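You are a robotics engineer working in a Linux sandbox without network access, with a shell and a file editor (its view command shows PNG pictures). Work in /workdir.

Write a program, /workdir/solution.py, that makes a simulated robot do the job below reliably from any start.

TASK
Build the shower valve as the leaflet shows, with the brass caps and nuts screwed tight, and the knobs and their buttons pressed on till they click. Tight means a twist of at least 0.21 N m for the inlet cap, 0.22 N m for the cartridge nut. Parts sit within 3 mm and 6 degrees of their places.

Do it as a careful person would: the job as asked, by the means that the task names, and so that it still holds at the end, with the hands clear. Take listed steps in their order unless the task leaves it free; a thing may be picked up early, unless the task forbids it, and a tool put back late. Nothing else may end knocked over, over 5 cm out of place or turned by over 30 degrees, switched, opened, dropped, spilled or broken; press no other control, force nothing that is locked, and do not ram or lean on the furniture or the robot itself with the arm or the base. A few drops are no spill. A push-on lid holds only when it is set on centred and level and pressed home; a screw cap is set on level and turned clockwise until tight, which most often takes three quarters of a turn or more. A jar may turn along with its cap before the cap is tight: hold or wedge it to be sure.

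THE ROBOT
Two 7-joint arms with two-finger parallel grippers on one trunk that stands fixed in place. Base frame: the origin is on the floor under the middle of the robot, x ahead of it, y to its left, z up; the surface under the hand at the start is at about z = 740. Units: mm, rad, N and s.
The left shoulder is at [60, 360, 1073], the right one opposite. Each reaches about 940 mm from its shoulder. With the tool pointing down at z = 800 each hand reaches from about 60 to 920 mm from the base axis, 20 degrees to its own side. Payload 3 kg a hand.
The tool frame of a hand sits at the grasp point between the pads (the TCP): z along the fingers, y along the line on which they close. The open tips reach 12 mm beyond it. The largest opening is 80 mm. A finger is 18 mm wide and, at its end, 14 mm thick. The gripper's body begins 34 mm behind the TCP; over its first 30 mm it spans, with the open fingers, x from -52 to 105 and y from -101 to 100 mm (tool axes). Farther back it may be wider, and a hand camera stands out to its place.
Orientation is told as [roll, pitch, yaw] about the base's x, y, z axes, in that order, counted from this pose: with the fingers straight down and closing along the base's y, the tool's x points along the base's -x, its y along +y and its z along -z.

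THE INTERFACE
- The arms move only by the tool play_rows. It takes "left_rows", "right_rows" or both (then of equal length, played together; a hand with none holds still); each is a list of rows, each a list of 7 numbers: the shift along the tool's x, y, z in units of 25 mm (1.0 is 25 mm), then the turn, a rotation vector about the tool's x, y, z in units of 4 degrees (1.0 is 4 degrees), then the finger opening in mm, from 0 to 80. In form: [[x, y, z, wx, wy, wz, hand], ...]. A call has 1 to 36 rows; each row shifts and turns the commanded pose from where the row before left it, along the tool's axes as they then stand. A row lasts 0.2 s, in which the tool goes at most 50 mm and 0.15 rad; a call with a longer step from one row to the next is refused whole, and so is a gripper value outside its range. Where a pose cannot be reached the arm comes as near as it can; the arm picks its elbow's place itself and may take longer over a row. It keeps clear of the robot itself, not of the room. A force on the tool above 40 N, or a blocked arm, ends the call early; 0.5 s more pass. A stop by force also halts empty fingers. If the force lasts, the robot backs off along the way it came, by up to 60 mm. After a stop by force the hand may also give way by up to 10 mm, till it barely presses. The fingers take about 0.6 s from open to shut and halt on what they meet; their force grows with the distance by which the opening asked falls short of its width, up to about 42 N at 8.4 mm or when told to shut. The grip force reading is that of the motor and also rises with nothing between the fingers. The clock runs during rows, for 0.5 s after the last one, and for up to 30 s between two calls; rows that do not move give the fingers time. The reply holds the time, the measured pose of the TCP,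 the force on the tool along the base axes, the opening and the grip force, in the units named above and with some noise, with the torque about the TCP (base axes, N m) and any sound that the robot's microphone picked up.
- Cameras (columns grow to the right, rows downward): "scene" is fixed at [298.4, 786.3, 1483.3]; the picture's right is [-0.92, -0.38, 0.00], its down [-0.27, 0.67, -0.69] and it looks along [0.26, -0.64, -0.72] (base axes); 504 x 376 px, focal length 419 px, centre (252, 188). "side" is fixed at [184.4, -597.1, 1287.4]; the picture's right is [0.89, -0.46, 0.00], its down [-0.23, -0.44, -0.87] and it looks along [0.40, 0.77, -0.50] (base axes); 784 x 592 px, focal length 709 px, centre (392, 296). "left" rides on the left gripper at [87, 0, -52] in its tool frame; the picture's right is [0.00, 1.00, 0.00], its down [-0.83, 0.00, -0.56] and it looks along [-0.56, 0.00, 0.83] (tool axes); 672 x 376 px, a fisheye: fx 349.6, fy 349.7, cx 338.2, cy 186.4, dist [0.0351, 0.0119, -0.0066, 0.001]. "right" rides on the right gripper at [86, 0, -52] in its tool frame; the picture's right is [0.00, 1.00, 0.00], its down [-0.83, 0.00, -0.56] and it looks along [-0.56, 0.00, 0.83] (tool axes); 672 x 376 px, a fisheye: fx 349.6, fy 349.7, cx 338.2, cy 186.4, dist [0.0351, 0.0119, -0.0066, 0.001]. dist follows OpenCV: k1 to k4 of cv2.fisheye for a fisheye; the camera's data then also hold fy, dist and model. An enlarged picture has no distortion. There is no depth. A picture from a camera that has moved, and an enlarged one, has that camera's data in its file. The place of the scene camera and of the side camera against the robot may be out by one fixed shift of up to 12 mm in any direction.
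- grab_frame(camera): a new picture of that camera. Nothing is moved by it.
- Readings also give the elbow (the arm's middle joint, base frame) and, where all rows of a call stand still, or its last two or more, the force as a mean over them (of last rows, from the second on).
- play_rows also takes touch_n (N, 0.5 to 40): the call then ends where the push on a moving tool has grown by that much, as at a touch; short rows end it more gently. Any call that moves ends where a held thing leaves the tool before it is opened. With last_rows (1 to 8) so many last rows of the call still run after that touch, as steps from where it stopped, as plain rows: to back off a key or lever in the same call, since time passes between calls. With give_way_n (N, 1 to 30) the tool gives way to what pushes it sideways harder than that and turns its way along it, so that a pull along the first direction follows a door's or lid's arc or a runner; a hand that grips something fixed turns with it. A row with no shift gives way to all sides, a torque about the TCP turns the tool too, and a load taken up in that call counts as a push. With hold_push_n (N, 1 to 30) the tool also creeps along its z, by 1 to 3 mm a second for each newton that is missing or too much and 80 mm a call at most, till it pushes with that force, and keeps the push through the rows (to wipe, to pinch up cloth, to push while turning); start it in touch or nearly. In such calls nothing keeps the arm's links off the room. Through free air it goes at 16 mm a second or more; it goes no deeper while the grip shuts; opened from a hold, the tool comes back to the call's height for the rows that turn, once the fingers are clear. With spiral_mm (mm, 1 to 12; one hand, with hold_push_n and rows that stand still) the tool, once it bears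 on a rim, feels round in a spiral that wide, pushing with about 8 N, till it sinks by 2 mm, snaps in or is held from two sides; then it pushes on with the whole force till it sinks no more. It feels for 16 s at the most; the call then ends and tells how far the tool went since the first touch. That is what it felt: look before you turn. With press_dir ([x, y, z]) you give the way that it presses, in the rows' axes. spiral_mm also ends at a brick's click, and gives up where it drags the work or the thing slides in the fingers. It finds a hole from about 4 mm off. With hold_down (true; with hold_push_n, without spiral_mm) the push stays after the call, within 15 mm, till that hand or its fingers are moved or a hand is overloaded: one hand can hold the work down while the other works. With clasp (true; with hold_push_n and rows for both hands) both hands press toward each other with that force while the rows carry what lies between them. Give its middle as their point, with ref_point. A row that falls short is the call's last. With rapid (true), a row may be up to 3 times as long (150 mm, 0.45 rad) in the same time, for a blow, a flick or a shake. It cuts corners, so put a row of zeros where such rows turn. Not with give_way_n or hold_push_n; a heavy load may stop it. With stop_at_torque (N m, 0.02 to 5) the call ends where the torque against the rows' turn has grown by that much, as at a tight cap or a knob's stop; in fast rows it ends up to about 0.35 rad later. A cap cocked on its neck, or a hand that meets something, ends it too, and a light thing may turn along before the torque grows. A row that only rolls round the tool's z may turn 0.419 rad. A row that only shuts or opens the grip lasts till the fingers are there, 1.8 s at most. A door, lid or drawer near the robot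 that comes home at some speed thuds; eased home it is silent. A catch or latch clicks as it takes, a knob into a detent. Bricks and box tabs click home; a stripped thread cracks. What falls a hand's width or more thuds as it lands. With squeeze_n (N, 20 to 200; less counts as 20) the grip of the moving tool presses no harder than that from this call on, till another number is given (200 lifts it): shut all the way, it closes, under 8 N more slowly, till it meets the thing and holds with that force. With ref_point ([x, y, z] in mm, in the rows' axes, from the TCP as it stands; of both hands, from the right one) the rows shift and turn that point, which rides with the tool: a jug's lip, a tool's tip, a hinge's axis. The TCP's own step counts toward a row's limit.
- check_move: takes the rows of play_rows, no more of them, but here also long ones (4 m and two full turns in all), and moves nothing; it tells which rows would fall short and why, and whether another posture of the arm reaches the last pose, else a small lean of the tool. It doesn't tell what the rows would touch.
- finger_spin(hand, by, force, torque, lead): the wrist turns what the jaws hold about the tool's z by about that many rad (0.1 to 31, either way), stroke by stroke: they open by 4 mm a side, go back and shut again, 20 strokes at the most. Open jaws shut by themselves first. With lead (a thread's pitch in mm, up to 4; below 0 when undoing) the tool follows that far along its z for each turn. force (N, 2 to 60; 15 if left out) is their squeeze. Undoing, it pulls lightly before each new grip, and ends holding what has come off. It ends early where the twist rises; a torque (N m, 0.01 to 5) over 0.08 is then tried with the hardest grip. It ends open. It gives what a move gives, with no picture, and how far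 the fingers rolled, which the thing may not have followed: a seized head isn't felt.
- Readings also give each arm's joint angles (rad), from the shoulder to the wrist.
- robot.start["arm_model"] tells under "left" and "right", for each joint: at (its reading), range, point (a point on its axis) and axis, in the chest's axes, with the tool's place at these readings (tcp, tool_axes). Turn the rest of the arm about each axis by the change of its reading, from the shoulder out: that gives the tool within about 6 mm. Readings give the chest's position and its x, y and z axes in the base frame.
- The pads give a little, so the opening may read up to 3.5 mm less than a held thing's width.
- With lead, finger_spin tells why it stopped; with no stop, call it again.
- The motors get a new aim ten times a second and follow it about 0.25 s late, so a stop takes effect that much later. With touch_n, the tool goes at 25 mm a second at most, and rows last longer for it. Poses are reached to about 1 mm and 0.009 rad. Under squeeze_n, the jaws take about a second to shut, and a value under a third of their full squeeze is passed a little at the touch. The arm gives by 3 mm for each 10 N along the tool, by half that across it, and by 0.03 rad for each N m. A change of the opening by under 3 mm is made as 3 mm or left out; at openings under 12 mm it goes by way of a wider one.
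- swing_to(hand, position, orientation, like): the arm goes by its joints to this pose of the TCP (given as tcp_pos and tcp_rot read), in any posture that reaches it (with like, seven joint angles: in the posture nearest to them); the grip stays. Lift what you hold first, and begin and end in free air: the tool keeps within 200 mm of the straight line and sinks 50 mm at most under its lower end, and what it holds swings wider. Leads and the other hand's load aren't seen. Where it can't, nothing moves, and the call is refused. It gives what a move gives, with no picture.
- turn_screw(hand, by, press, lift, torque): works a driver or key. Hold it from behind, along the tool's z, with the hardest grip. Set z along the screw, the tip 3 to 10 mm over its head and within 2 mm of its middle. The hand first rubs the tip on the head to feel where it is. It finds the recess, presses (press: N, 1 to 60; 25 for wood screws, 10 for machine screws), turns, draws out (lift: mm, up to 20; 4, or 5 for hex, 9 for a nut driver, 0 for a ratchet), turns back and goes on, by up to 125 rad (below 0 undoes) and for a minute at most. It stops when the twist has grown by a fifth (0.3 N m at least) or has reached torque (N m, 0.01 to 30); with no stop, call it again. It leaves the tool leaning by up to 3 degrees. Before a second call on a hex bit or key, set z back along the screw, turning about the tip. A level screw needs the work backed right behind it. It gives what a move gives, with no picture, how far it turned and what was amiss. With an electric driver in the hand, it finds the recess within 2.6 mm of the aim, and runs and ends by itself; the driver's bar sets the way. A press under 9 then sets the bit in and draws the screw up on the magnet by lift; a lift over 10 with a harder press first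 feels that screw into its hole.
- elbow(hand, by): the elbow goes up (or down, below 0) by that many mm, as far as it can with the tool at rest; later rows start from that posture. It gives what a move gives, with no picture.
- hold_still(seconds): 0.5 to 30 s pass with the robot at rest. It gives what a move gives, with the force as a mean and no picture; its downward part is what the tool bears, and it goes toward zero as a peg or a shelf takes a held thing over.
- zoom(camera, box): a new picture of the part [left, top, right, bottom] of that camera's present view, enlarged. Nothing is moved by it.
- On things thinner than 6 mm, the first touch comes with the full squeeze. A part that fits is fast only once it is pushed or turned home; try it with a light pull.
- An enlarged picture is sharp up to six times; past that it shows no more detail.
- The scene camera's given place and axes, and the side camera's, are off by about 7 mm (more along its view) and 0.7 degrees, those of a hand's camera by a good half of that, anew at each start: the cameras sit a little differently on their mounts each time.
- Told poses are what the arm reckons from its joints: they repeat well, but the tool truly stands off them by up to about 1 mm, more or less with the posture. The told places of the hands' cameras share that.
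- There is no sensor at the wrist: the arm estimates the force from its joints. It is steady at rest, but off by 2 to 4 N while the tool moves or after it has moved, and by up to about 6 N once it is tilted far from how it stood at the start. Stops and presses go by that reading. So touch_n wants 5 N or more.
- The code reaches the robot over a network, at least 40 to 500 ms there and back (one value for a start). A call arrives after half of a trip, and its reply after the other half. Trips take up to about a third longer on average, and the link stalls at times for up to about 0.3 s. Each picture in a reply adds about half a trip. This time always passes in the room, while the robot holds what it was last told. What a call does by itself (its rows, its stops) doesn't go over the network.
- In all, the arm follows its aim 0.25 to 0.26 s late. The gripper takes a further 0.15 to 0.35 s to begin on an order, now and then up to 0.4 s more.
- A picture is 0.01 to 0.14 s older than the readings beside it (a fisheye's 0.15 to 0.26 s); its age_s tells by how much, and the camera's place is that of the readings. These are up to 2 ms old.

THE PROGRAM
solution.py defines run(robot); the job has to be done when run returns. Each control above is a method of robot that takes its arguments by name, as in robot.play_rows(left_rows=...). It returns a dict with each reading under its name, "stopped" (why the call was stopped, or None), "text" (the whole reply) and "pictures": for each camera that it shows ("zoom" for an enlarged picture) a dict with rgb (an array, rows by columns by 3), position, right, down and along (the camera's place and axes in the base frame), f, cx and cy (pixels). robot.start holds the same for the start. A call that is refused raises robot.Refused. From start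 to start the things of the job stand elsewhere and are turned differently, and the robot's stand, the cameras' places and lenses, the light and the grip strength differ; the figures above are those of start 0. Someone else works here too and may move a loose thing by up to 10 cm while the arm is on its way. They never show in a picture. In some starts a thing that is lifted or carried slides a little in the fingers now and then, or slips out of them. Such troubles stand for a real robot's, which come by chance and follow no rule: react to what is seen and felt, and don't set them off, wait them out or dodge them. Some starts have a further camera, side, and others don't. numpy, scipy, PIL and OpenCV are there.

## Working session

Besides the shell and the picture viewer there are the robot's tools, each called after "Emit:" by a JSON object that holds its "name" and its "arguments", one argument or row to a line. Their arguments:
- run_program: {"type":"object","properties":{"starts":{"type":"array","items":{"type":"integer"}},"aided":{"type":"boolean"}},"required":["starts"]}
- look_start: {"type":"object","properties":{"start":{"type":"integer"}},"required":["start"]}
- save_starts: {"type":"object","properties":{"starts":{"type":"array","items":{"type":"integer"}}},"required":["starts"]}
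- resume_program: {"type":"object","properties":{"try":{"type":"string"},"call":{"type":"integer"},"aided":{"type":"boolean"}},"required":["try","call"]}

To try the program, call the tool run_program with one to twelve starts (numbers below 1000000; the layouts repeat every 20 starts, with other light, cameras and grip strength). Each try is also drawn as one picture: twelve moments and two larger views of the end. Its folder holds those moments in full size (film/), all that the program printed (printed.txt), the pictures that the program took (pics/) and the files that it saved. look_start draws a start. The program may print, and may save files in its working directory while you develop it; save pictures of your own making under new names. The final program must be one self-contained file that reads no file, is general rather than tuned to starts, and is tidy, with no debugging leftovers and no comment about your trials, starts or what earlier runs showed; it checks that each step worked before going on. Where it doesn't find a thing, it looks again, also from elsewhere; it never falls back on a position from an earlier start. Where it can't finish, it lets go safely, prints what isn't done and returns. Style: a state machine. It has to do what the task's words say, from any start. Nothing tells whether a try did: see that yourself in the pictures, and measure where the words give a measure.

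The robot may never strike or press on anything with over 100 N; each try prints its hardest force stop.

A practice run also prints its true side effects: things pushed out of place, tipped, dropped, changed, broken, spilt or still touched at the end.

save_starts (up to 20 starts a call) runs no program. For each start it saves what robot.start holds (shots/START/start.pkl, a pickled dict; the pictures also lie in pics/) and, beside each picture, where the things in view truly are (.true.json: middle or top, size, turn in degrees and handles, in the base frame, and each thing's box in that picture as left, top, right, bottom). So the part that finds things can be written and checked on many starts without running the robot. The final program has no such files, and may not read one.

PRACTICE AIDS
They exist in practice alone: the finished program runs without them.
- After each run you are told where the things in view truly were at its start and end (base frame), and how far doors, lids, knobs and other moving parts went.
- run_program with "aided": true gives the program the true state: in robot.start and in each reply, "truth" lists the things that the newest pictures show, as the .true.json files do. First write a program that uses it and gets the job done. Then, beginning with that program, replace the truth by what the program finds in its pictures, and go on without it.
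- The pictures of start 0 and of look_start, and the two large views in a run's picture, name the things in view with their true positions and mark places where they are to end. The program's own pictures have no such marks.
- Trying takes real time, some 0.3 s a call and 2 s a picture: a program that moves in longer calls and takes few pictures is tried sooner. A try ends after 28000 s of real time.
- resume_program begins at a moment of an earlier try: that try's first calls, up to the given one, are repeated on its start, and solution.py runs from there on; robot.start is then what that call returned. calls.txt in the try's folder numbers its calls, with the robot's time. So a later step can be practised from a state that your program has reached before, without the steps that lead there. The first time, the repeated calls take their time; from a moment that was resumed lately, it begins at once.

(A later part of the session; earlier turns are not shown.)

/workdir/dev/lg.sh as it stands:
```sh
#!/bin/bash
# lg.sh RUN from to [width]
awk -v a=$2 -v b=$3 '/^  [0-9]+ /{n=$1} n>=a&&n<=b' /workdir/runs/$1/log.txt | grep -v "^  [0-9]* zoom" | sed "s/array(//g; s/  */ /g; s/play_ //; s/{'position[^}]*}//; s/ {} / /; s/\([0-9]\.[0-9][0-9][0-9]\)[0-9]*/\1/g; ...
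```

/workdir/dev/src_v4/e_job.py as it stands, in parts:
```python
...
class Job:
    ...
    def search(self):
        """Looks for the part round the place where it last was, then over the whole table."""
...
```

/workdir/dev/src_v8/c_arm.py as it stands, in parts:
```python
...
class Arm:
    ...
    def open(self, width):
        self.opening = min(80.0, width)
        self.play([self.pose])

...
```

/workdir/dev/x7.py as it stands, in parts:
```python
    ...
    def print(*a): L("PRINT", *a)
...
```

Emit:
{"name": "run_program", "arguments": {
  "starts": [74,75,76,77,78,79],
  "aided": false
}}

```text
start 74: the program ran to its end; ended at 1560 s after 947 calls; force stops 0; side effects: none; picture: runs/050_start74/film.png
truly, at the start (base frame, mm): check valve middle [491.0, 230.0, 750.0], turned 42.0 degrees; gauze strainer middle [430.0, 214.0, 747.0], turned -38.0 degrees; check valve middle [654.0, -59.0, 750.0], turned -66.0 degrees; gauze strainer middle [528.0, -310.0, 747.0], turned 145.0 degrees; thermostat cartridge middle [450.0, -289.0, 772.0], turned -152.0 degrees; chrome sleeve middle [636.0, 301.0, 760.0], turned 18.0 degrees; flow cartridge middle [427.0, 346.0, 772.0], turned -165.0 degrees; chrome sleeve middle [545.0, -212.0, 760.0], turned -73.0 degrees; trim plate middle [715.0, 200.0, 754.0], turned -90.0 degrees; stop ring middle [614.0, -408.0, 745.0], turned 92.0 degrees; inlet cap middle [510.0, 171.0, 753.0], turned -8.0 degrees; inlet cap middle [451.0, -148.0, 753.0], turned 164.0 degrees; cartridge nut middle [625.0, 228.0, 748.0], turned 104.0 degrees; black knob middle [550.0, 342.0, 753.0], turned 168.0 degrees; red knob button middle [724.0, 30.0, 748.0], turned 152.0 degrees; cartridge nut middle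 [525.0, -371.0, 748.0], turned 158.0 degrees
truly, at the end (base frame, mm): check valve middle [581.0, 98.0, 790.0], turned 40.0 degrees; gauze strainer middle [581.0, 98.0, 799.0], turned -39.0 degrees; check valve middle [580.0, -98.0, 790.0], turned 24.0 degrees; gauze strainer middle [580.0, -99.0, 799.0], turned 114.0 degrees; thermostat cartridge middle [581.0, 36.0, 804.0], turned -145.0 degrees; chrome sleeve middle [580.0, -37.0, 800.0], turned -43.0 degrees; flow cartridge middle [580.0, -36.0, 804.0], turned -147.0 degrees; chrome sleeve middle [581.0, 36.0, 800.0], turned -73.0 degrees; trim plate middle [721.0, 214.0, 754.0], turned -88.0 degrees; stop ring middle [614.0, -408.0, 745.0], turned 92.0 degrees; inlet cap middle [580.0, 98.0, 796.0], turned 71.0 degrees; inlet cap middle [580.0, -98.0, 796.0], turned 180.0 degrees; cartridge nut middle [580.0, 36.0, 794.0], turned 110.0 degrees; black knob middle [550.0, 342.0, 753.0], turned 168.0 degrees; red knob button middle [724.0, 30.0, 748.0], turned 152.0 degrees; cartridge nut middle [580.0, -36.0, 794.0], turned -141.0 degrees
[155] fitted: check valve on HOT
[179] fitted: check valve on COLD
[200] fitted: gauze strainer on HOT
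[221] fitted: gauze strainer on COLD
[314] fitted: inlet cap on HOT
[383] fitted: inlet cap on COLD
[410] fitted: thermostat cartridge on TEMP
[443] fitted: flow cartridge on FLOW
[527] fitted: cartridge nut on TEMP
[591] fitted: cartridge nut on FLOW
[612] fitted: chrome sleeve on TEMP
[637] fitted: chrome sleeve on FLOW
[643] PICK: the hand met something on its way to the trim plate
[663] PICK: the hand met something on its way to the trim plate
[683] PICK: the hand met something on its way to the trim plate
[704] PICK: the hand met something on its way to the trim plate
[724] PICK: the hand met something on its way to the trim plate
[746] PICK: the fingers did not find the trim plate
[767] PICK: the fingers did not find the trim plate
[790] PICK: the fingers did not find the trim plate
[811] PICK: the fingers did not find the trim plate
[833] PICK: the fingers did not find the trim plate
[866] PICK: the fingers did not find the trim plate
[887] PICK: the fingers did not find the trim plate
[909] PICK: the fingers did not find the trim plate
[943] PICK: the fingers did not find the trim plate
fitted 12 calls 947 clock 1559.5

start 75: the program ran to its end; ended at 1686 s after 810 calls; force stops 0; side effects: none; picture: runs/050_start75/film.png
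truly, at the start (base frame, mm): check valve middle [600.0, 304.0, 750.0], turned -136.0 degrees; gauze strainer middle [512.0, 116.0, 747.0], turned -46.0 degrees; check valve middle [624.0, -325.0, 750.0], turned 130.0 degrees; gauze strainer middle [492.0, 43.0, 747.0], turned -85.0 degrees; thermostat cartridge middle [567.0, -119.0, 772.0], turned -75.0 degrees; chrome sleeve middle [529.0, 425.0, 760.0], turned -52.0 degrees; flow cartridge middle [416.0, 396.0, 772.0], turned 3.0 degrees; chrome sleeve middle [778.0, -41.0, 760.0], turned -34.0 degrees; trim plate middle [715.0, 300.0, 754.0], turned -90.0 degrees; stop ring middle [484.0, -46.0, 745.0], turned -64.0 degrees; inlet cap middle [496.0, 316.0, 753.0], turned 14.0 degrees; inlet cap middle [509.0, -169.0, 753.0], turned 74.0 degrees; cartridge nut middle [410.0, 328.0, 748.0], turned -106.0 degrees; black knob middle [468.0, 195.0, 753.0], turned 157.0 degrees; red knob button middle [617.0, -88.0, 748.0], turned 99.0 degrees; cartridge nut middle [442.0, 82.0, 748.0], turned 90.0 degrees
truly, at the end (base frame, mm): check valve middle [580.0, 198.0, 790.0], turned -136.0 degrees; gauze strainer middle [581.0, 2.0, 799.0], turned 28.0 degrees; check valve middle [580.0, 2.0, 790.0], turned 129.0 degrees; gauze strainer middle [581.0, 197.0, 799.0], turned -176.0 degrees; thermostat cartridge middle [580.0, 136.0, 804.0], turned -77.0 degrees; chrome sleeve middle [580.0, 136.0, 800.0], turned -54.0 degrees; flow cartridge middle [580.0, 64.0, 804.0], turned 7.0 degrees; chrome sleeve middle [580.0, 64.0, 800.0], turned -35.0 degrees; trim plate middle [581.0, 100.0, 813.0], turned -90.0 degrees; stop ring middle [581.0, 136.0, 825.0], turned -158.0 degrees; inlet cap middle [580.0, 198.0,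 796.0], turned 11.0 degrees; inlet cap middle [580.0, 2.0, 796.0], turned 109.0 degrees; cartridge nut middle [580.0, 64.0, 794.0], turned -112.0 degrees; black knob middle [580.0, 136.0, 834.0], turned 98.0 degrees; red knob button middle [580.0, 136.0, 848.0], turned 100.0 degrees; cartridge nut middle [580.0, 136.0, 794.0], turned 165.0 degrees
[149] fitted: check valve on HOT
[176] fitted: check valve on COLD
[200] fitted: gauze strainer on HOT
[214] CARRY: the gauze strainer has slid in the fingers
[239] fitted: gauze strainer on COLD
[311] fitted: inlet cap on HOT
[383] fitted: inlet cap on COLD
[410] fitted: thermostat cartridge on TEMP
[437] fitted: flow cartridge on FLOW
[448] PICK: the fingers did not find the cartridge nut
[520] fitted: cartridge nut on TEMP
[593] fitted: cartridge nut on FLOW
[614] fitted: chrome sleeve on TEMP
[651] fitted: chrome sleeve on FLOW
[675] fitted: trim plate on MIDDLE
[697] fitted: stop ring on TEMP
[723] fitted: black knob on TEMP
[749] fitted: chrome knob on FLOW
[779] fitted: red knob button on TEMP
[808] fitted: blue knob button on FLOW
fitted 18 calls 810 clock 1685.7

start 76: the program ran to its end; ended at 1599 s after 809 calls; force stops 0; side effects: none; picture: runs/050_start76/film.png
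truly, at the start (base frame, mm): check valve middle [491.0, 334.0, 750.0], turned 22.0 degrees; gauze strainer middle [440.0, 365.0, 747.0], turned -52.0 degrees; check valve middle [538.0, 50.0, 750.0], turned -30.0 degrees; gauze strainer middle [748.0, 117.0, 747.0], turned 83.0 degrees; thermostat cartridge middle [811.0, -204.0, 772.0], turned 64.0 degrees; chrome sleeve middle [663.0, 455.0, 760.0], turned 106.0 degrees; flow cartridge middle [806.0, 27.0, 772.0], turned 160.0 degrees; chrome sleeve middle [523.0, -41.0, 760.0], turned 43.0 degrees; trim plate middle [765.0, 300.0, 754.0], turned -90.0 degrees; stop ring middle [805.0, 111.0, 745.0], turned -38.0 degrees; inlet cap middle [601.0, 389.0, 753.0], turned 91.0 degrees; inlet cap middle [485.0, -119.0, 753.0], turned -121.0 degrees; cartridge nut middle [470.0, 274.0, 748.0], turned 114.0 degrees; black knob middle [527.0, 422.0, 753.0], turned -50.0 degrees; red knob button middle [629.0, -84.0, 748.0], turned 128.0 degrees; cartridge nut middle [686.0, -81.0, 748.0], turned 176.0 degrees
truly, at the end (base frame, mm): check valve middle [630.0, 197.0, 790.0], turned 25.0 degrees; gauze strainer middle [630.0, 2.0, 799.0], turned -52.0 degrees; check valve middle [630.0, 2.0, 790.0], turned 48.0 degrees; gauze strainer middle [630.0, 197.0, 799.0], turned -173.0 degrees; thermostat cartridge middle [630.0, 135.0, 804.0], turned 55.0 degrees; chrome sleeve middle [630.0, 64.0, 800.0], turned 107.0 degrees; flow cartridge middle [630.0, 64.0, 804.0], turned 102.0 degrees; chrome sleeve middle [631.0, 136.0, 800.0], turned 57.0 degrees; trim plate middle [631.0, 100.0, 813.0], turned -90.0 degrees; stop ring middle [631.0, 136.0, 825.0], turned 7.0 degrees; inlet cap middle [630.0, 198.0, 796.0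], turned 95.0 degrees; inlet cap middle [630.0, 2.0, 796.0], turned -79.0 degrees; cartridge nut middle [630.0, 136.0, 794.0], turned 114.0 degrees; black knob middle [630.0, 136.0, 834.0], turned -50.0 degrees; red knob button middle [630.0, 136.0, 848.0], turned 70.0 degrees; cartridge nut middle [630.0, 64.0, 794.0], turned -111.0 degrees
[153] fitted: check valve on HOT
[175] fitted: check valve on COLD
[196] fitted: gauze strainer on HOT
[218] fitted: gauze strainer on COLD
[278] fitted: inlet cap on HOT
[362] fitted: inlet cap on COLD
[408] fitted: thermostat cartridge on TEMP
[453] fitted: flow cartridge on FLOW
[517] fitted: cartridge nut on TEMP
[581] fitted: cartridge nut on FLOW
[606] fitted: chrome sleeve on TEMP
[627] fitted: chrome sleeve on FLOW
[648] fitted: trim plate on MIDDLE
[682] fitted: stop ring on TEMP
[708] fitted: black knob on TEMP
[734] fitted: chrome knob on FLOW
[781] fitted: red knob button on TEMP
[807] fitted: blue knob button on FLOW
fitted 18 calls 809 clock 1598.4

start 77: the program ran to its end; ended at 1425 s after 831 calls; force stops 0; side effects: none; picture: runs/050_start77/film.png
truly, at the start (base frame, mm): check valve middle [340.0, 258.0, 750.0], turned -96.0 degrees; gauze strainer middle [384.0, 178.0, 747.0], turned 125.0 degrees; check valve middle [650.0, -144.0, 750.0], turned -169.0 degrees; gauze strainer middle [326.0, -202.0, 747.0], turned 156.0 degrees; thermostat cartridge middle [493.0, -262.0, 772.0], turned -115.0 degrees; chrome sleeve middle [400.0, 239.0, 760.0], turned -171.0 degrees; flow cartridge middle [437.0, 396.0, 772.0], turned 129.0 degrees; chrome sleeve middle [467.0, -184.0, 760.0], turned -108.0 degrees; trim plate middle [615.0, 250.0, 754.0], turned -90.0 degrees;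 stop ring middle [335.0, -44.0, 745.0], turned 169.0 degrees; inlet cap middle [504.0, 496.0, 753.0], turned -34.0 degrees; inlet cap middle [420.0, -294.0, 753.0], turned 85.0 degrees; cartridge nut middle [540.0, 306.0, 748.0], turned -73.0 degrees; black knob middle [483.0, 238.0, 753.0], turned -3.0 degrees; red knob button middle [546.0, -185.0, 748.0], turned 117.0 degrees; cartridge nut middle [360.0, 38.0, 748.0], turned 60.0 degrees
truly, at the end (base frame, mm): check valve middle [480.0, 149.0, 790.0], turned -135.0 degrees; gauze strainer middle [480.0, -48.0, 799.0], turned 95.0 degrees; check valve middle [480.0, -48.0, 790.0], turned -80.0 degrees; gauze strainer middle [481.0, 149.0, 799.0], turned 156.0 degrees; thermostat cartridge middle [480.0, 86.0, 804.0], turned -123.0 degrees; chrome sleeve middle [481.0, 14.0, 800.0], turned -171.0 degrees; flow cartridge middle [480.0, 14.0, 804.0], turned 133.0 degrees; chrome sleeve middle [480.0, 86.0, 800.0], turned -108.0 degrees; trim plate middle [481.0, 50.0, 813.0], turned -90.0 degrees; stop ring middle [480.0, 86.0, 825.0], turned 169.0 degrees; inlet cap middle [480.0, 148.0, 796.0], turned -40.0 degrees; inlet cap middle [480.0, -48.0, 796.0], turned 145.0 degrees; cartridge nut middle [480.0, 14.0, 794.0], turned -29.0 degrees; black knob middle [480.0, 86.0, 834.0], turned -3.0 degrees; red knob button middle [480.0, 86.0, 848.0], turned 118.0 degrees; cartridge nut middle [480.0, 86.0, 794.0], turned 95.0 degrees
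[155] fitted: check valve on HOT
[166] PICK: the fingers did not find the check valve
[199] fitted: check valve on COLD
[224] fitted: gauze strainer on HOT
[249] fitted: gauze strainer on COLD
[323] fitted: inlet cap on HOT
[339] CARRY: the inlet cap has slid in the fingers
[356] CARRY: the inlet cap has slid in the fingers
[373] CARRY: the inlet cap has slid in the fingers
[437] fitted: inlet cap on COLD
[464] fitted: thermostat cartridge on TEMP
[497] fitted: flow cartridge on FLOW
[556] fitted: cartridge nut on TEMP
[622] fitted: cartridge nut on FLOW
[643] fitted: chrome sleeve on TEMP
[668] fitted: chrome sleeve on FLOW
[692] fitted: trim plate on MIDDLE
[713] fitted: stop ring on TEMP
[739] fitted: black knob on TEMP
[765] fitted: chrome knob on FLOW
[798] fitted: red knob button on TEMP
[829] fitted: blue knob button on FLOW
fitted 18 calls 831 clock 1425.0

start 78: the program ran to its end; ended at 722 s after 762 calls; force stops 19, the hardest at 164 N; side effects: none; picture: runs/050_start78/film.png
truly, at the start (base frame, mm): check valve middle [491.0, 118.0, 750.0], turned -140.0 degrees; gauze strainer middle [621.0, 387.0, 747.0], turned 21.0 degrees; check valve middle [620.0, -223.0, 750.0], turned 93.0 degrees; gauze strainer middle [669.0, -292.0, 747.0], turned 22.0 degrees; thermostat cartridge middle [523.0, -71.0, 772.0], turned -151.0 degrees; chrome sleeve middle [573.0, 176.0, 760.0], turned 6.0 degrees; flow cartridge middle [525.0, 70.0, 772.0], turned 80.0 degrees; chrome sleeve middle [790.0, -206.0, 760.0], turned 114.0 degrees; trim plate middle [765.0, 150.0, 754.0], turned -90.0 degrees; stop ring middle [671.0, -230.0, 745.0], turned 128.0 degrees; inlet cap middle [840.0, 146.0, 753.0], turned -114.0 degrees; inlet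 cap middle [804.0, -107.0, 753.0], turned -84.0 degrees; cartridge nut middle [518.0, 7.0, 748.0], turned -92.0 degrees; black knob middle [567.0, 306.0, 753.0], turned -99.0 degrees; red knob button middle [581.0, -327.0, 748.0], turned 92.0 degrees; cartridge nut middle [785.0, -34.0, 748.0], turned -133.0 degrees
truly, at the end (base frame, mm): check valve middle [491.0, 118.0, 750.0], turned -140.0 degrees; gauze strainer middle [621.0, 387.0, 747.0], turned 21.0 degrees; check valve middle [620.0, -223.0, 750.0], turned 93.0 degrees; gauze strainer middle [669.0, -292.0, 747.0], turned 22.0 degrees; thermostat cartridge middle [523.0, -71.0, 772.0], turned -151.0 degrees; chrome sleeve middle [573.0, 176.0, 760.0], turned 6.0 degrees; flow cartridge middle [525.0, 70.0, 772.0], turned 80.0 degrees; chrome sleeve middle [790.0, -206.0, 760.0], turned 114.0 degrees; trim plate middle [765.0, 150.0, 754.0], turned -90.0 degrees; stop ring middle [671.0, -230.0, 745.0], turned 128.0 degrees; inlet cap middle [840.0, 146.0, 753.0], turned -114.0 degrees; inlet cap middle [804.0, -107.0, 753.0], turned -84.0 degrees; cartridge nut middle [518.0, 7.0, 748.0], turned -92.0 degrees; black knob middle [567.0, 306.0, 753.0], turned -99.0 degrees; red knob button middle [581.0, -327.0, 748.0], turned 92.0 degrees; cartridge nut middle [785.0, -34.0, 748.0], turned -133.0 degrees
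pped (left hand): the force on the tool passed its limit at 98 N (the readings are from after the stop); the comm
[212] SURVEY: the left arm was stopped: stopped (left hand): the force on the tool passed its limit at 97 N (the readings are from after the stop); the comm
[254] SURVEY: the left arm was stopped: stopped (left hand): the force on the tool passed its limit at 97 N (the readings are from after the stop); the comm
[296] SURVEY: the left arm was stopped: stopped (left hand): the force on the tool passed its limit at 108 N (the readings are from after the stop); the com
[338] SURVEY: the left arm was stopped: stopped (left hand): the force on the tool passed its limit at 93 N (the readings are from after the stop); the comm
[380] SURVEY: the left arm was stopped: stopped (left hand): the force on the tool passed its limit at 98 N (the readings are from after the stop); the comm
[422] SURVEY: the left arm was stopped: stopped (left hand): the force on the tool passed its limit at 99 N (the readings are from after the stop); the comm
[464] SURVEY: the left arm was stopped: stopped (left hand): the force on the tool passed its limit at 105 N (the readings are from after the stop); the com
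[506] SURVEY: the left arm was stopped: stopped (left hand): the force on the tool passed its limit at 104 N (the readings are from after the stop); the com
[548] SURVEY: the left arm was stopped: stopped (left hand): the force on the tool passed its limit at 100 N (the readings are from after the stop); the com
[590] SURVEY: the left arm was stopped: stopped (left hand): the force on the tool passed its limit at 93 N (the readings are from after the stop); the comm
[632] SURVEY: the left arm was stopped: stopped (left hand): the force on the tool passed its limit at 91 N (the readings are from after the stop); the comm
[674] SURVEY: the left arm was stopped: stopped (left hand): the force on the tool passed its limit at 96 N (the readings are from after the stop); the comm
[716] SURVEY: the left arm was stopped: stopped (left hand): the force on the tool passed its limit at 164 N (the readings are from after the stop); the com
[759] SURVEY: the left arm was stopped: stopped in row 19 (left hand): the force on the tool passed its limit at 58 N (the readings are from after the stop)
[762] FINISH: the left arm was stopped: stopped (left hand): the force on the tool passed its limit at 55 N (the readings are from after the stop); the comm
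fitted 0 calls 762 clock 721.6

start 79: the program ran to its end; ended at 1422 s after 815 calls; force stops 0; side effects: none; picture: runs/050_start79/film.png
truly, at the start (base frame, mm): check valve middle [507.0, 288.0, 750.0], turned -28.0 degrees; gauze strainer middle [366.0, -109.0, 747.0], turned 28.0 degrees; check valve middle [482.0, -366.0, 750.0], turned 44.0 degrees; gauze strainer middle [392.0, -350.0, 747.0], turned -80.0 degrees; thermostat cartridge middle [362.0, -167.0, 772.0], turned 162.0 degrees; chrome sleeve middle [428.0, 148.0, 760.0], turned 136.0 degrees; flow cartridge middle [392.0, 226.0, 772.0], turned -161.0 degrees; chrome sleeve middle [556.0, -392.0, 760.0], turned 29.0 degrees; trim plate middle [665.0, 150.0, 754.0], turned -90.0 degrees; stop ring middle [592.0, -193.0, 745.0], turned -107.0 degrees; inlet cap middle [419.0, 310.0, 753.0], turned -51.0 degrees; inlet cap middle [587.0, -257.0, 753.0], turned -58.0 degrees; cartridge nut middle [400.0, -28.0, 748.0], turned 161.0 degrees; black knob middle [671.0, -185.0, 753.0], turned 87.0 degrees; red knob button middle [666.0, -106.0, 748.0], turned 40.0 degrees; cartridge nut middle [420.0, -251.0, 748.0], turned -18.0 degrees
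truly, at the end (base frame, mm): check valve middle [530.0, 49.0, 790.0], turned -29.0 degrees; gauze strainer middle [531.0, -148.0, 799.0], turned 73.0 degrees; check valve middle [531.0, -148.0, 790.0], turned 29.0 degrees; gauze strainer middle [530.0, 49.0, 799.0], turned -80.0 degrees; thermostat cartridge middle [530.0, -14.0, 804.0], turned 168.0 degrees; chrome sleeve middle [530.0, -14.0, 800.0], turned 135.0 degrees; flow cartridge middle [530.0, -86.0, 804.0], turned -164.0 degrees; chrome sleeve middle [531.0, -86.0, 800.0], turned 31.0 degrees; trim plate middle [531.0, -50.0, 813.0], turned -90.0 degrees; stop ring middle [531.0, -14.0, 825.0], turned -20.0 degrees; inlet cap middle [530.0, -148.0, 796.0], turned -44.0 degrees; inlet cap middle [530.0, 48.0, 796.0], turned 8.0 degrees; cartridge nut middle [530.0, -14.0, 794.0], turned -179.0 degrees; black knob middle [530.0, -14.0, 834.0], turned 57.0 degrees; red knob button middle [530.0, -14.0, 848.0], turned -18.0 degrees; cartridge nut middle [530.0, -86.0, 794.0], turned 7.0 degrees
[156] fitted: check valve on HOT
[182] fitted: check valve on COLD
[204] fitted: gauze strainer on HOT
[225] fitted: gauze strainer on COLD
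[310] fitted: inlet cap on HOT
[382] fitted: inlet cap on COLD
[415] fitted: thermostat cartridge on TEMP
[446] fitted: flow cartridge on FLOW
[507] fitted: cartridge nut on TEMP
[578] fitted: cartridge nut on FLOW
[599] fitted: chrome sleeve on TEMP
[620] fitted: chrome sleeve on FLOW
[645] fitted: trim plate on MIDDLE
[654] PICK: the hand met something on its way to the stop ring
[706] fitted: stop ring on TEMP
[733] fitted: black knob on TEMP
[760] fitted: chrome knob on FLOW
[786] fitted: red knob button on TEMP
[813] fitted: blue knob button on FLOW
fitted 18 calls 815 clock 1421.5
```

View /workdir/runs/050_start78/film.png

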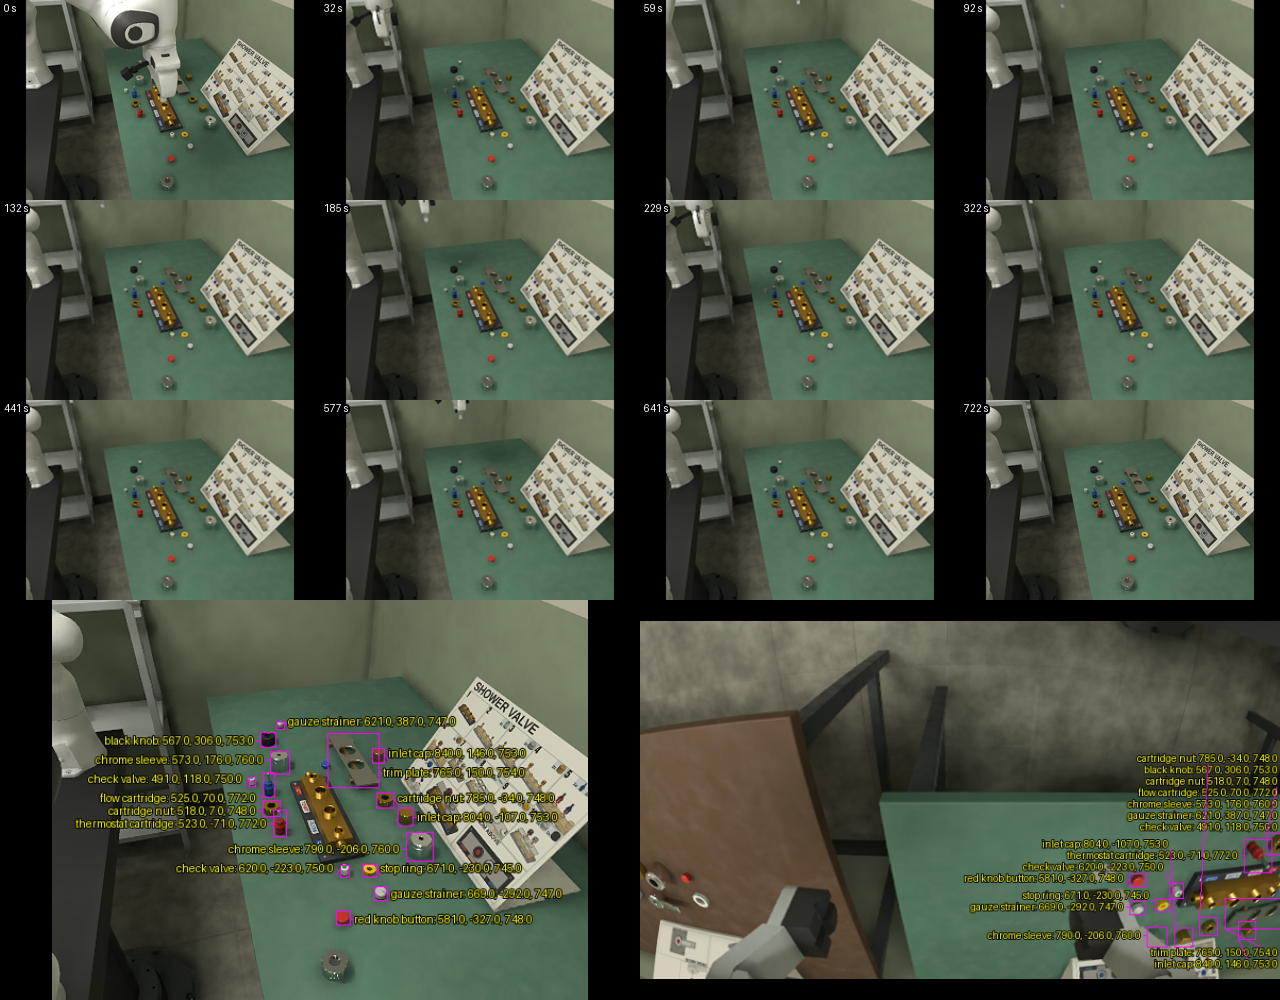

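```bash
cd /workdir; dev/lg.sh 050_start78 0 5 200;  dev/lg.sh 050_start78 32 48 260; dev/lg.sh 050_start78 80 88 260; echo; dev/lg.sh 050_start74 637 665 220
```

```text
SURVEY 0 call 0
 1 r n=1 p=[554.7,-245.5,1008.7] r=[0.0,0.0,0.0] F=[0.0,0.0,0.0] Tz=-0.01 w=80.0 g=0.1 q=[0.1,-0.0,0.1,2.3,0.0,0.9,0.2] 
 2 swing r n=0  p=[554.7,-245.5,1008.7] r=[0.0,0.0,0.0] F=[-0.1,0.0,0.0] Tz=0.0 w=80.0 g=0.1 q=[0.1,-0.0,0.1,2.3,0.0,0.9,0.2] 
 3 swing r n=0  p=[250.1,-639.5,1049.7] r=[0.0,-0.002,0.0] F=[0.1,-0.3,0.0] Tz=-0.04 w=80.0 g=0.1 q=[-0.9,-0.6,-0.0,2.7,-0.0,1.1,-1.0] 
 5 l n=14 p=[290.4,539.6,1060.1] r=[0.0,0.0,0.0] F=[-0.4,-0.1,1.2] Tz=-0.04 w=80.0 g=0.0 q=[-0.2,-0.9,-0.4,2.8,-0.4,1.2,-0.3] 
 32 swing l n=0  p=[290.3,99.8,1059.4] r=[-0.004,-0.002,0.003] F=[0.3,-0.9,0.1] Tz=-0.03 w=80.0 g=0.1 q=[0.8,-0.6,0.0,2.7,0.0,1.1,0.8] 
 35 l n=8 p=[450.3,100.0,1059.8] r=[-0.004,-0.002,0.003] F=[-0.2,-1.1,-0.9] Tz=-0.06 w=80.0 g=0.0 q=[0.7,-0.2,-0.1,2.4,-0.0,1.0,0.6] 
 38 l n=8 p=[610.2,99.9,1059.7] r=[-0.004,-0.002,0.003] F=[0.0,-1.4,1.1] Tz=-0.12 w=80.0 g=0.1 q=[0.6,0.2,-0.2,1.9,0.0,1.1,0.4] 
 41 l n=8 p=[749.7,100.0,1060.1] r=[-0.004,0.0,0.003] F=[-1.4,-1.5,-0.2] Tz=-0.01 w=80.0 g=0.0 q=[0.5,0.7,-0.2,1.2,0.1,1.3,0.3] 
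 43 l n=1 p=[749.8,100.1,1060.2] r=[-0.004,-0.002,0.003] F=[-1.4,-1.4,-0.2] Tz=-0.02 w=80.0 g=0.0 q=[0.5,0.7,-0.2,1.2,0.1,1.3,0.3] 
 44 swing l n=0  p=[290.8,644.6,1065.8] r=[-0.007,-0.012,-0.003] F=[1.0,-0.4,-0.6] Tz=-0.24 w=80.0 g=0.1 q=[-0.8,-0.6,-0.1,2.6,-0.0,1.1,-0.9] stopped (left hand): the force on the tool passed its limit at 124 N (the readings are from after the stop) 
PRINT SURVEY: the left arm was stopped: stopped (left hand): the force on the tool passed its limit at 124 N (the readings are from after the stop); the commanded pose is now the measured one
RECOVER 0 call 44
 45 l n=1 p=[291.1,644.1,1066.2] r=[0.004,-0.019,0.0] F=[-0.5,-1.2,0.7] Tz=0.01 w=80.0 g=0.0 q=[-0.8,-0.6,-0.1,2.6,-0.0,1.1,-0.9] 
 46 swing l n=0  p=[291.3,644.2,1065.8] r=[0.003,-0.011,-0.002] F=[0.2,0.3,0.1] Tz=-0.06 w=80.0 g=0.1 q=[-0.9,-0.6,0.0,2.6,0.0,1.1,-0.9] 
SURVEY 0 call 46
 48 l n=7 p=[290.0,540.3,1059.4] r=[-0.002,0.0,0.0] F=[0.5,-1.2,0.8] Tz=-0.1 w=80.0 g=0.0 q=[-0.8,-0.8,0.1,2.8,0.1,1.2,-0.8] 
 80 l n=8 p=[610.4,100.1,1060.2] r=[-0.004,-0.002,0.002] F=[-0.8,-1.5,-0.7] Tz=-0.02 w=80.0 g=0.0 q=[0.6,0.2,-0.2,1.9,0.0,1.1,0.4] 
 83 l n=8 p=[749.9,100.2,1060.3] r=[-0.004,-0.002,0.002] F=[-1.4,-1.9,0.9] Tz=0.04 w=80.0 g=0.1 q=[0.5,0.7,-0.2,1.2,0.1,1.3,0.3] 
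 85 l n=1 p=[749.9,100.1,1060.3] r=[-0.004,-0.002,0.002] F=[-1.3,-1.9,0.8] Tz=0.04 w=80.0 g=0.0 q=[0.5,0.7,-0.2,1.2,0.1,1.3,0.3] 
 86 swing l n=0  p=[276.9,642.7,1061.9] r=[-0.014,0.085,-0.056] F=[3.3,-2.5,1.6] Tz=-0.06 w=80.0 g=0.1 q=[-0.9,-0.6,0.0,2.6,-0.1,1.1,-0.9] stopped (left hand): the force on the tool passed its limit at 101 N (the readings are from after the stop) 
PRINT SURVEY: the left arm was stopped: stopped (left hand): the force on the tool passed its limit at 101 N (the readings are from after the stop); the commanded pose is now the measured one
RECOVER 0 call 86
 87 l n=1 p=[277.9,642.3,1061.6] r=[0.003,0.071,-0.052] F=[5.8,-0.1,-1.4] Tz=-0.21 w=80.0 g=0.1 q=[-0.9,-0.6,0.0,2.6,-0.1,1.1,-0.9] 
 88 swing l n=0  p=[276.2,642.7,1061.5] r=[0.002,0.086,-0.056] F=[-0.3,-0.4,1.3] Tz=0.04 w=80.0 g=0.0 q=[-0.9,-0.6,0.0,2.6,-0.1,1.1,-0.9] 
SURVEY 0 call 88

 637 swing l n=0  p=[580.3,-35.8,915.1] r=[0.003,0.0,-1.574] F=[1.5,-0.3,0.5] Tz=-0.24 w=16.0 g=0.1 q=[0.6,0.5,0.0,1.8,-0.0,0.8,-0.9] 
PRINT fitted: chrome sleeve on FLOW
CHOOSE 12 call 637
 trim plate left [714. 199. 752.] yaw -1.57 pitch -0.58 gap 9 cpu 0.0
PICK 12 call 638
 639 l n=11 p=[714.0,207.7,897.2] r=[0.002,-0.002,-1.569] F=[1.6,-0.1,-0.6] Tz=-0.19 w=72.0 g=0.1 q=[0.3,0.6,-0.1,1.7,0.0,0.8,-1.4] 
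 recognise trim plate ([714.64,199.71,752. ]),np.float64(-0.0),0.0) truth-found None
 641 l n=7 p=[715.1,204.0,826.5] r=[-0.002,-0.58,-1.574] F=[1.7,-0.1,-0.5] Tz=-0.12 w=72.0 g=0.0 q=[-0.1,0.7,0.3,1.7,0.6,0.7,-2.0] 
 642 l n=18 {touch_n: 8.0} p=[714.6,203.0,767.0] r=[-0.002,-0.571,-1.573] F=[1.5,-2.0,0.3] Tz=-0.22 w=72.0 g=0.0 q=[-0.1,0.9,0.3,1.7,0.6,0.7,-2.0] row 18 (left hand): TOUCH 
 643 l n=3 {touch_n: 8.0} p=[715.0,203.0,766.2] r=[-0.003,-0.564,-1.566] F=[2.6,1.1,-0.3] Tz=-0.25 w=72.0 g=0.2 q=[-0.1,0.9,0.2,1.7,0.6,0.7,-2.0] row 3 (left hand): TOUCH 
PRINT PICK: the hand met something on its way to the trim plate
RECOVER 12 call 643
 644 l n=6 p=[714.0,203.0,915.5] r=[0.0,-0.576,-1.567] F=[0.8,-0.4,-0.3] Tz=-0.3 w=72.0 g=0.1 q=[-0.1,0.6,0.3,1.8,0.6,0.8,-1.9] 
 645 swing l n=0  p=[600.0,299.8,1049.8] r=[0.002,-0.002,-0.002] F=[2.8,-2.0,-0.6] Tz=-0.16 w=72.0 g=0.2 q=[0.1,0.0,0.0,2.1,-0.0,1.0,0.1] 
CHOOSE 12 call 645
SEARCH_NEAR 12 call 645
 647 l n=7 p=[583.8,198.8,1060.2] r=[0.002,-0.002,-0.002] F=[1.6,0.5,0.8] Tz=-0.13 w=72.0 g=0.1 q=[0.2,0.0,0.1,2.1,-0.0,1.0,0.3] 
 650 l n=7 p=[674.0,259.0,1059.8] r=[0.002,-0.002,-0.002] F=[2.3,-0.5,0.5] Tz=-0.03 w=72.0 g=0.1 q=[0.1,0.2,0.0,1.8,-0.0,1.1,0.2] 
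 653 l n=7 p=[750.0,198.7,1060.2] r=[0.002,-0.002,-0.002] F=[1.2,-0.8,0.7] Tz=-0.35 w=72.0 g=0.2 q=[0.2,0.5,0.1,1.4,-0.0,1.3,0.2] 
 656 l n=7 p=[674.0,139.4,1060.0] r=[0.002,-0.002,-0.002] F=[2.2,-0.8,0.0] Tz=-0.32 w=72.0 g=0.0 q=[0.3,0.3,0.1,1.7,-0.0,1.2,0.4] 
 loose missing [] [(stop ring,[ 613.,-409.])),(chrome kn,[460.,31.])),(black kno,[550.,341.])),(blue knob,[466.,102.])),(trim plat,[714.,199.])),(red knob ,[724.,29.]))]
CHOOSE 12 call 657
 trim plate left [714. 199. 752.] yaw -1.57 pitch -0.58 gap 9 cpu 0.0
PICK 12 call 658
 659 l n=17 p=[713.7,207.5,897.2] r=[0.002,-0.002,-1.571] F=[1.4,0.2,0.0] Tz=-0.2 w=72.0 g=0.0 q=[-0.0,0.6,0.3,1.7,-0.2,0.9,-1.2] 
 recognise trim plate ([714.74,199.82,752. ]),np.float64(-0.0),0.0) truth-found None
 661 l n=7 p=[714.8,203.8,828.2] r=[0.004,-0.58,-1.576] F=[1.6,0.1,-1.1] Tz=-0.19 w=72.0 g=0.0 q=[-0.4,0.8,0.6,1.8,0.3,0.7,-1.8] 
 662 l n=18 {touch_n: 8.0} p=[714.7,202.0,767.2] r=[0.004,-0.569,-1.574] F=[0.6,-0.3,0.8] Tz=-0.08 w=72.0 g=0.2 q=[-0.3,0.9,0.5,1.7,0.3,0.6,-1.8] row 18 (left hand): TOUCH 
 663 l n=3 {touch_n: 8.0} p=[715.2,202.3,766.4] r=[0.004,-0.565,-1.571] F=[2.5,-0.5,-0.5] Tz=-0.28 w=72.0 g=0.0 q=[-0.3,0.9,0.5,1.7,0.3,0.6,-1.8] row 3 (left hand): TOUCH 
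PRINT PICK: the hand met something on its way to the trim plate
RECOVER 12 call 663
 664 l n=6 p=[714.2,202.6,914.7] r=[0.0,-0.579,-1.569] F=[1.4,-0.5,-1.3] Tz=-0.19 w=72.0 g=0.0 q=[-0.4,0.6,0.6,1.8,0.3,0.8,-1.7] 
 665 swing l n=0  p=[600.1,300.8,1049.7] r=[-0.005,-0.002,0.0] F=[0.9,-0.6,-0.8] Tz=-0.24 w=72.0 g=0.0 q=[0.0,0.0,0.1,2.1,0.0,1.0,0.1] 
CHOOSE 12 call 665
SEARCH_NEAR 12 call 665
```

Emit:
{"name": "look_start", "arguments": {
  "start": 78
}}

```text
clock: 0.0
left_tcp_pos: [536.4, 167.5, 1009.1]
left_tcp_rot: [0.0, 0.0, 0.0]
left_wrist_force: [0.0, 0.0, 0.0]
left_ft_torque: [0.0, 0.0, 0.0]
left_grip_width: 80.0
left_grasp_force: 0.2
left_joint angles: [0.295, -0.026, 0.089, 2.271, 0.003, 0.897, 0.382]
left_elbow: [129.0, 331.9, 1390.9]
right_tcp_pos: [554.6, -245.6, 1008.7]
right_tcp_rot: [0.0, 0.0, 0.0]
right_wrist_force: [0.0, 0.0, 0.0]
right_ft_torque: [0.0, 0.0, 0.0]
right_grip_width: 80.0
right_grasp_force: 0.1
right_joint angles: [0.145, -0.044, 0.082, 2.292, 0.003, 0.894, 0.225]
right_elbow: [126.9, -343.0, 1392.1]
chest position: [0.1, -0.1, 1073.0]
chest axes: [[1.0, -0.0002, 0.0], [0.0002, 1.0, 0.0], [0.0, 0.0, 1.0]]
pictures: runs/051_start78/pics/000_scene.png, runs/051_start78/pics/000_right.png, runs/051_start78/pics/000_left.png, runs/051_start78/pics/000_side.png
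```

```bash
cd /workdir; ls shots | head -80 | tr '\n' ' '; ls runs/050_start78/pics | head; ls runs/050_start78; grep -n "force on the tool" runs/050_start78/log.txt | grep -v PRINT | cut -c1-150 | sed 's/{[^}]*}//' | head -30; grep -n "force on the tool" runs/050_start78/log.txt | grep -v PRINT | sed 's/{[^}]*}//' | tail -4 | cut -c1-260
```

```text
0 1 10 11 12 13 14 15 16 17 18 19 2 3 4 5 6 7 8 9 000_left.json
000_left.png
000_right.json
000_right.png
000_scene.json
000_scene.png
000_side.json
000_side.png
009_zoom.json
009_zoom.png
calls.txt
film
film.png
lens.pkl
log.txt
pics
printed.txt
solution.py
z0007.pkl
z0010.pkl
z0013.pkl
z0016.pkl
z0019.pkl
z0023.pkl
z0026.pkl
z0029.pkl
z0033.pkl
z0036.pkl
z0039.pkl
z0042.pkl
z0049.pkl
z0052.pkl
z0056.pkl
z0059.pkl
z0062.pkl
z0065.pkl
z0068.pkl
z0071.pkl
z0075.pkl
z0078.pkl
z0081.pkl
z0084.pkl
z0091.pkl
z0094.pkl
z0098.pkl
z0101.pkl
z0104.pkl
z0107.pkl
z0110.pkl
z0113.pkl
z0117.pkl
z0120.pkl
z0123.pkl
z0126.pkl
z0133.pkl
z0136.pkl
z0140.pkl
z0143.pkl
z0146.pkl
z0149.pkl
z0152.pkl
z0155.pkl
z0159.pkl
z0162.pkl
z0165.pkl
z0168.pkl
z0175.pkl
z0179.pkl
z0182.pkl
z0185.pkl
z0188.pkl
z0191.pkl
z0194.pkl
z0197.pkl
z0201.pkl
z0204.pkl
z0207.pkl
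z0210.pkl
z0217.pkl
z0221.pkl
z0224.pkl
z0227.pkl
z0230.pkl
z0233.pkl
z0236.pkl
z0239.pkl
z0243.pkl
z0246.pkl
z0249.pkl
z0252.pkl
z0259.pkl
z0262.pkl
z0266.pkl
z0269.pkl
z0272.pkl
z0275.pkl
z0278.pkl
z0281.pkl
z0285.pkl
z0288.pkl
z0291.pkl
z0294.pkl
z0301.pkl
z0305.pkl
z0308.pkl
z0311.pkl
z0314.pkl
z0317.pkl
z0320.pkl
z0323.pkl
z0327.pkl
z0330.pkl
z0333.pkl
z0336.pkl
z0343.pkl
z0347.pkl
z0350.pkl
z0353.pkl
z0356.pkl
z0359.pkl
z0362.pkl
z0365.pkl
z0369.pkl
z0372.pkl
z0375.pkl
z0378.pkl
z0385.pkl
z0389.pkl
z0392.pkl
z0395.pkl
z0398.pkl
z0401.pkl
z0404.pkl
z0407.pkl
z0411.pkl
z0414.pkl
z0417.pkl
z0420.pkl
z0427.pkl
z0431.pkl
z0434.pkl
z0437.pkl
z0440.pkl
z0443.pkl
z0446.pkl
z0449.pkl
z0453.pkl
z0456.pkl
z0459.pkl
z0462.pkl
z0469.pkl
z0473.pkl
z0476.pkl
z0479.pkl
z0482.pkl
z0485.pkl
z0488.pkl
z0491.pkl
z0495.pkl
z0498.pkl
z0501.pkl
z0504.pkl
z0511.pkl
z0515.pkl
z0518.pkl
z0521.pkl
z0524.pkl
z0527.pkl
z0530.pkl
z0533.pkl
z0537.pkl
z0540.pkl
z0543.pkl
z0546.pkl
z0553.pkl
z0556.pkl
z0560.pkl
z0563.pkl
z0566.pkl
z0569.pkl
z0572.pkl
z0575.pkl
z0579.pkl
z0582.pkl
z0585.pkl
z0588.pkl
z0595.pkl
z0599.pkl
z0602.pkl
z0605.pkl
z0608.pkl
z0611.pkl
z0614.pkl
z0617.pkl
z0621.pkl
z0624.pkl
z0627.pkl
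z0630.pkl
z0637.pkl
z0640.pkl
z0644.pkl
z0647.pkl
z0650.pkl
z0653.pkl
z0656.pkl
z0659.pkl
z0663.pkl
z0666.pkl
z0669.pkl
z0672.pkl
z0679.pkl
z0683.pkl
z0686.pkl
z0689.pkl
z0692.pkl
z0695.pkl
z0698.pkl
z0701.pkl
z0705.pkl
z0708.pkl
z0711.pkl
z0714.pkl
z0721.pkl
z0725.pkl
z0728.pkl
z0731.pkl
z0734.pkl
z0737.pkl
z0740.pkl
z0743.pkl
z0747.pkl
z0750.pkl
z0753.pkl
z0756.pkl
33:  44 t=45.8 swing l n=0  p=[290.8, 644.6, 1065.8] r=[-0.007, -0.012, -0.003] F=
66:  86 t=85.5 swing l n=0  p=[276.9, 642.7, 1061.9] r=[-0.014, 0.085, -0.056] F=[
99:  128 t=124.9 swing l n=0  p=[289.4, 643.2, 1060.6] r=[-0.005, -0.009, -0.017] 
132:  170 t=164.3 swing l n=0  p=[290.8, 644.3, 1065.8] r=[-0.002, -0.017, -0.009]
165:  212 t=203.6 swing l n=0  p=[290.6, 644.5, 1066.4] r=[-0.003, -0.014, -0.009]
198:  254 t=243.0 swing l n=0  p=[290.4, 643.8, 1065.3] r=[-0.011, -0.011, -0.005]
231:  296 t=282.4 swing l n=0  p=[290.8, 644.1, 1065.4] r=[-0.007, -0.017, -0.007]
264:  338 t=321.7 swing l n=0  p=[289.4, 643.6, 1065.4] r=[-0.003, -0.009, -0.014]
297:  380 t=361.0 swing l n=0  p=[290.4, 644.0, 1065.7] r=[-0.007, -0.014, -0.007]
330:  422 t=400.5 swing l n=0  p=[290.5, 643.7, 1065.6] r=[-0.007, -0.014, -0.003]
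363:  464 t=439.9 swing l n=0  p=[291.3, 644.8, 1067.3] r=[-0.002, -0.021, -0.011]
396:  506 t=479.4 swing l n=0  p=[290.5, 644.2, 1065.4] r=[-0.011, -0.012, -0.007]
429:  548 t=519.0 swing l n=0  p=[290.5, 644.1, 1065.9] r=[-0.002, -0.016, -0.007]
462:  590 t=558.5 swing l n=0  p=[288.2, 644.2, 1063.9] r=[0.002, 0.001, -0.007] F
495:  632 t=597.9 swing l n=0  p=[289.5, 643.9, 1065.6] r=[-0.009, -0.007, -0.012]
528:  674 t=637.4 swing l n=0  p=[291.1, 643.8, 1065.6] r=[-0.018, -0.011, -0.008]
561:  716 t=676.9 swing l n=0  p=[290.1, 644.0, 1064.9] r=[-0.019, -0.007, 0.002] 
594:  759 t=717.6 play_ l n=22  p=[283.6, 602.1, 1049.2] r=[-0.007, -0.002, -0.007] F=[-0.3, -1.6, -0.1] Tz=-0.01 w=80.0 g=0.1 q=[-0.1, -0.9, -0.7, 
599:  762 t=721.6 swing l n=0  p=[276.7, 613.7, 1047.9] r=[0.031, 0.047, -0.04] F=
528:  674 t=637.4 swing l n=0  p=[291.1, 643.8, 1065.6] r=[-0.018, -0.011, -0.008] F=[-0.3, -1.0, -0.5] Tz=0.02 w=80.0 g=0.0 q=[-0.8, -0.6, -0.1, 2.6, -0.0, 1.1, -0.9] stopped (left hand): the force on the tool passed its limit at 96 N (the readings are from a
561:  716 t=676.9 swing l n=0  p=[290.1, 644.0, 1064.9] r=[-0.019, -0.007, 0.002] F=[-0.6, -1.8, 0.8] Tz=-0.02 w=80.0 g=0.0 q=[-0.8, -0.6, -0.1, 2.6, -0.0, 1.1, -0.9] stopped (left hand): the force on the tool passed its limit at 164 N (the readings are from a
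594:  759 t=717.6 play_ l n=22  p=[283.6, 602.1, 1049.2] r=[-0.007, -0.002, -0.007] F=[-0.3, -1.6, -0.1] Tz=-0.01 w=80.0 g=0.1 q=[-0.1, -0.9, -0.7, 2.7, -0.5, 1.2, -0.4] row 19 (left hand): the force on the tool passed its limit at 58 N (the readings are from 
599:  762 t=721.6 swing l n=0  p=[276.7, 613.7, 1047.9] r=[0.031, 0.047, -0.04] F=[0.7, 0.1, 0.3] Tz=-0.05 w=80.0 g=0.1 q=[-0.9, -0.7, 0.0, 2.7, -0.0, 1.1, -0.9] stopped (left hand): the force on the tool passed its limit at 55 N (the readings are from after t
```

View /workdir/runs/051_start78/pics/000_side.png

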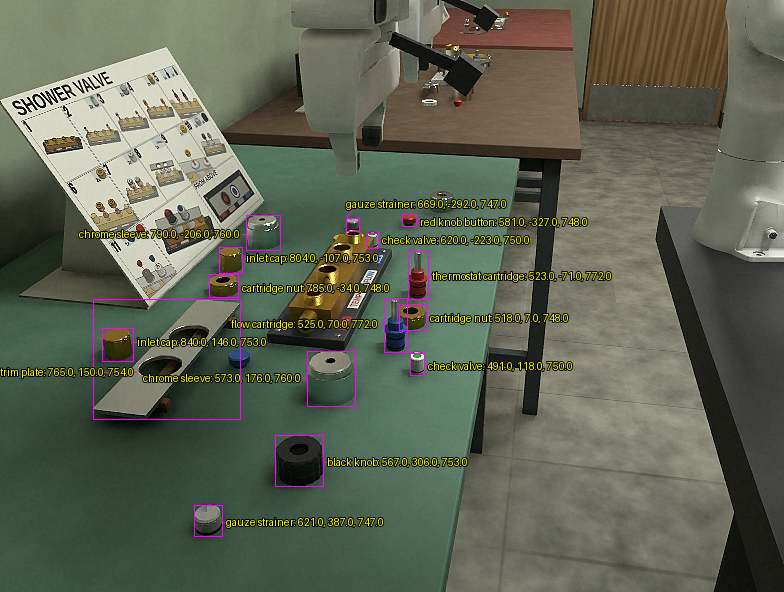

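```bash
cd /workdir; cat runs/051_start78/pics/000_side.json; echo; python3 - <<'E'
import glob,re
from PIL import Image, ImageDraw
F={}
for f in glob.glob('runs/*_start*/pics/000_side.png')+glob.glob('shots/*/pics/000_side.png'):
    m=re.search(r'start(\d+)/|shots/(\d+)/',f); n=int(m.group(1) or m.group(2)); F.setdefault(n,f)
ks=sorted(F); print(ks)
ks=ks[:60]
W,H=196,148; im=Image.new('RGB',(W*8,H*((len(ks)+7)//8)))
for i,k in enumerate(ks):
    t=Image.open(F[k]).convert('RGB').resize((W,H),Image.LANCZOS); ImageDraw.Draw(t).text((2,2),str(k),fill='yellow'); im.paste(t,(i%8*W,i//8*H))
im.save('dev/o.png')
E
```

```text
{"position": [379.7, 813.6, 1193.8], "right": [-0.9825, -0.1864, 0.0], "down": [-0.0829, 0.4368, -0.8957], "along": [0.1669, -0.88, -0.4446], "f": 749.3, "cx": 392.0, "cy": 296.0, "age_s": 0.052}
[0, 1, 2, 3, 4, 5, 6, 7, 8, 9, 10, 11, 12, 13, 14, 15, 16, 17, 18, 19, 22, 27, 40, 41, 42, 43, 44, 45, 46, 47, 48, 49, 50, 51, 52, 53, 54, 55, 56, 57, 58, 59, 60, 61, 62, 63, 64, 65, 66, 67, 68, 69, 70, 71, 72, 73, 74, 75, 76, 77, 78, 79]
```

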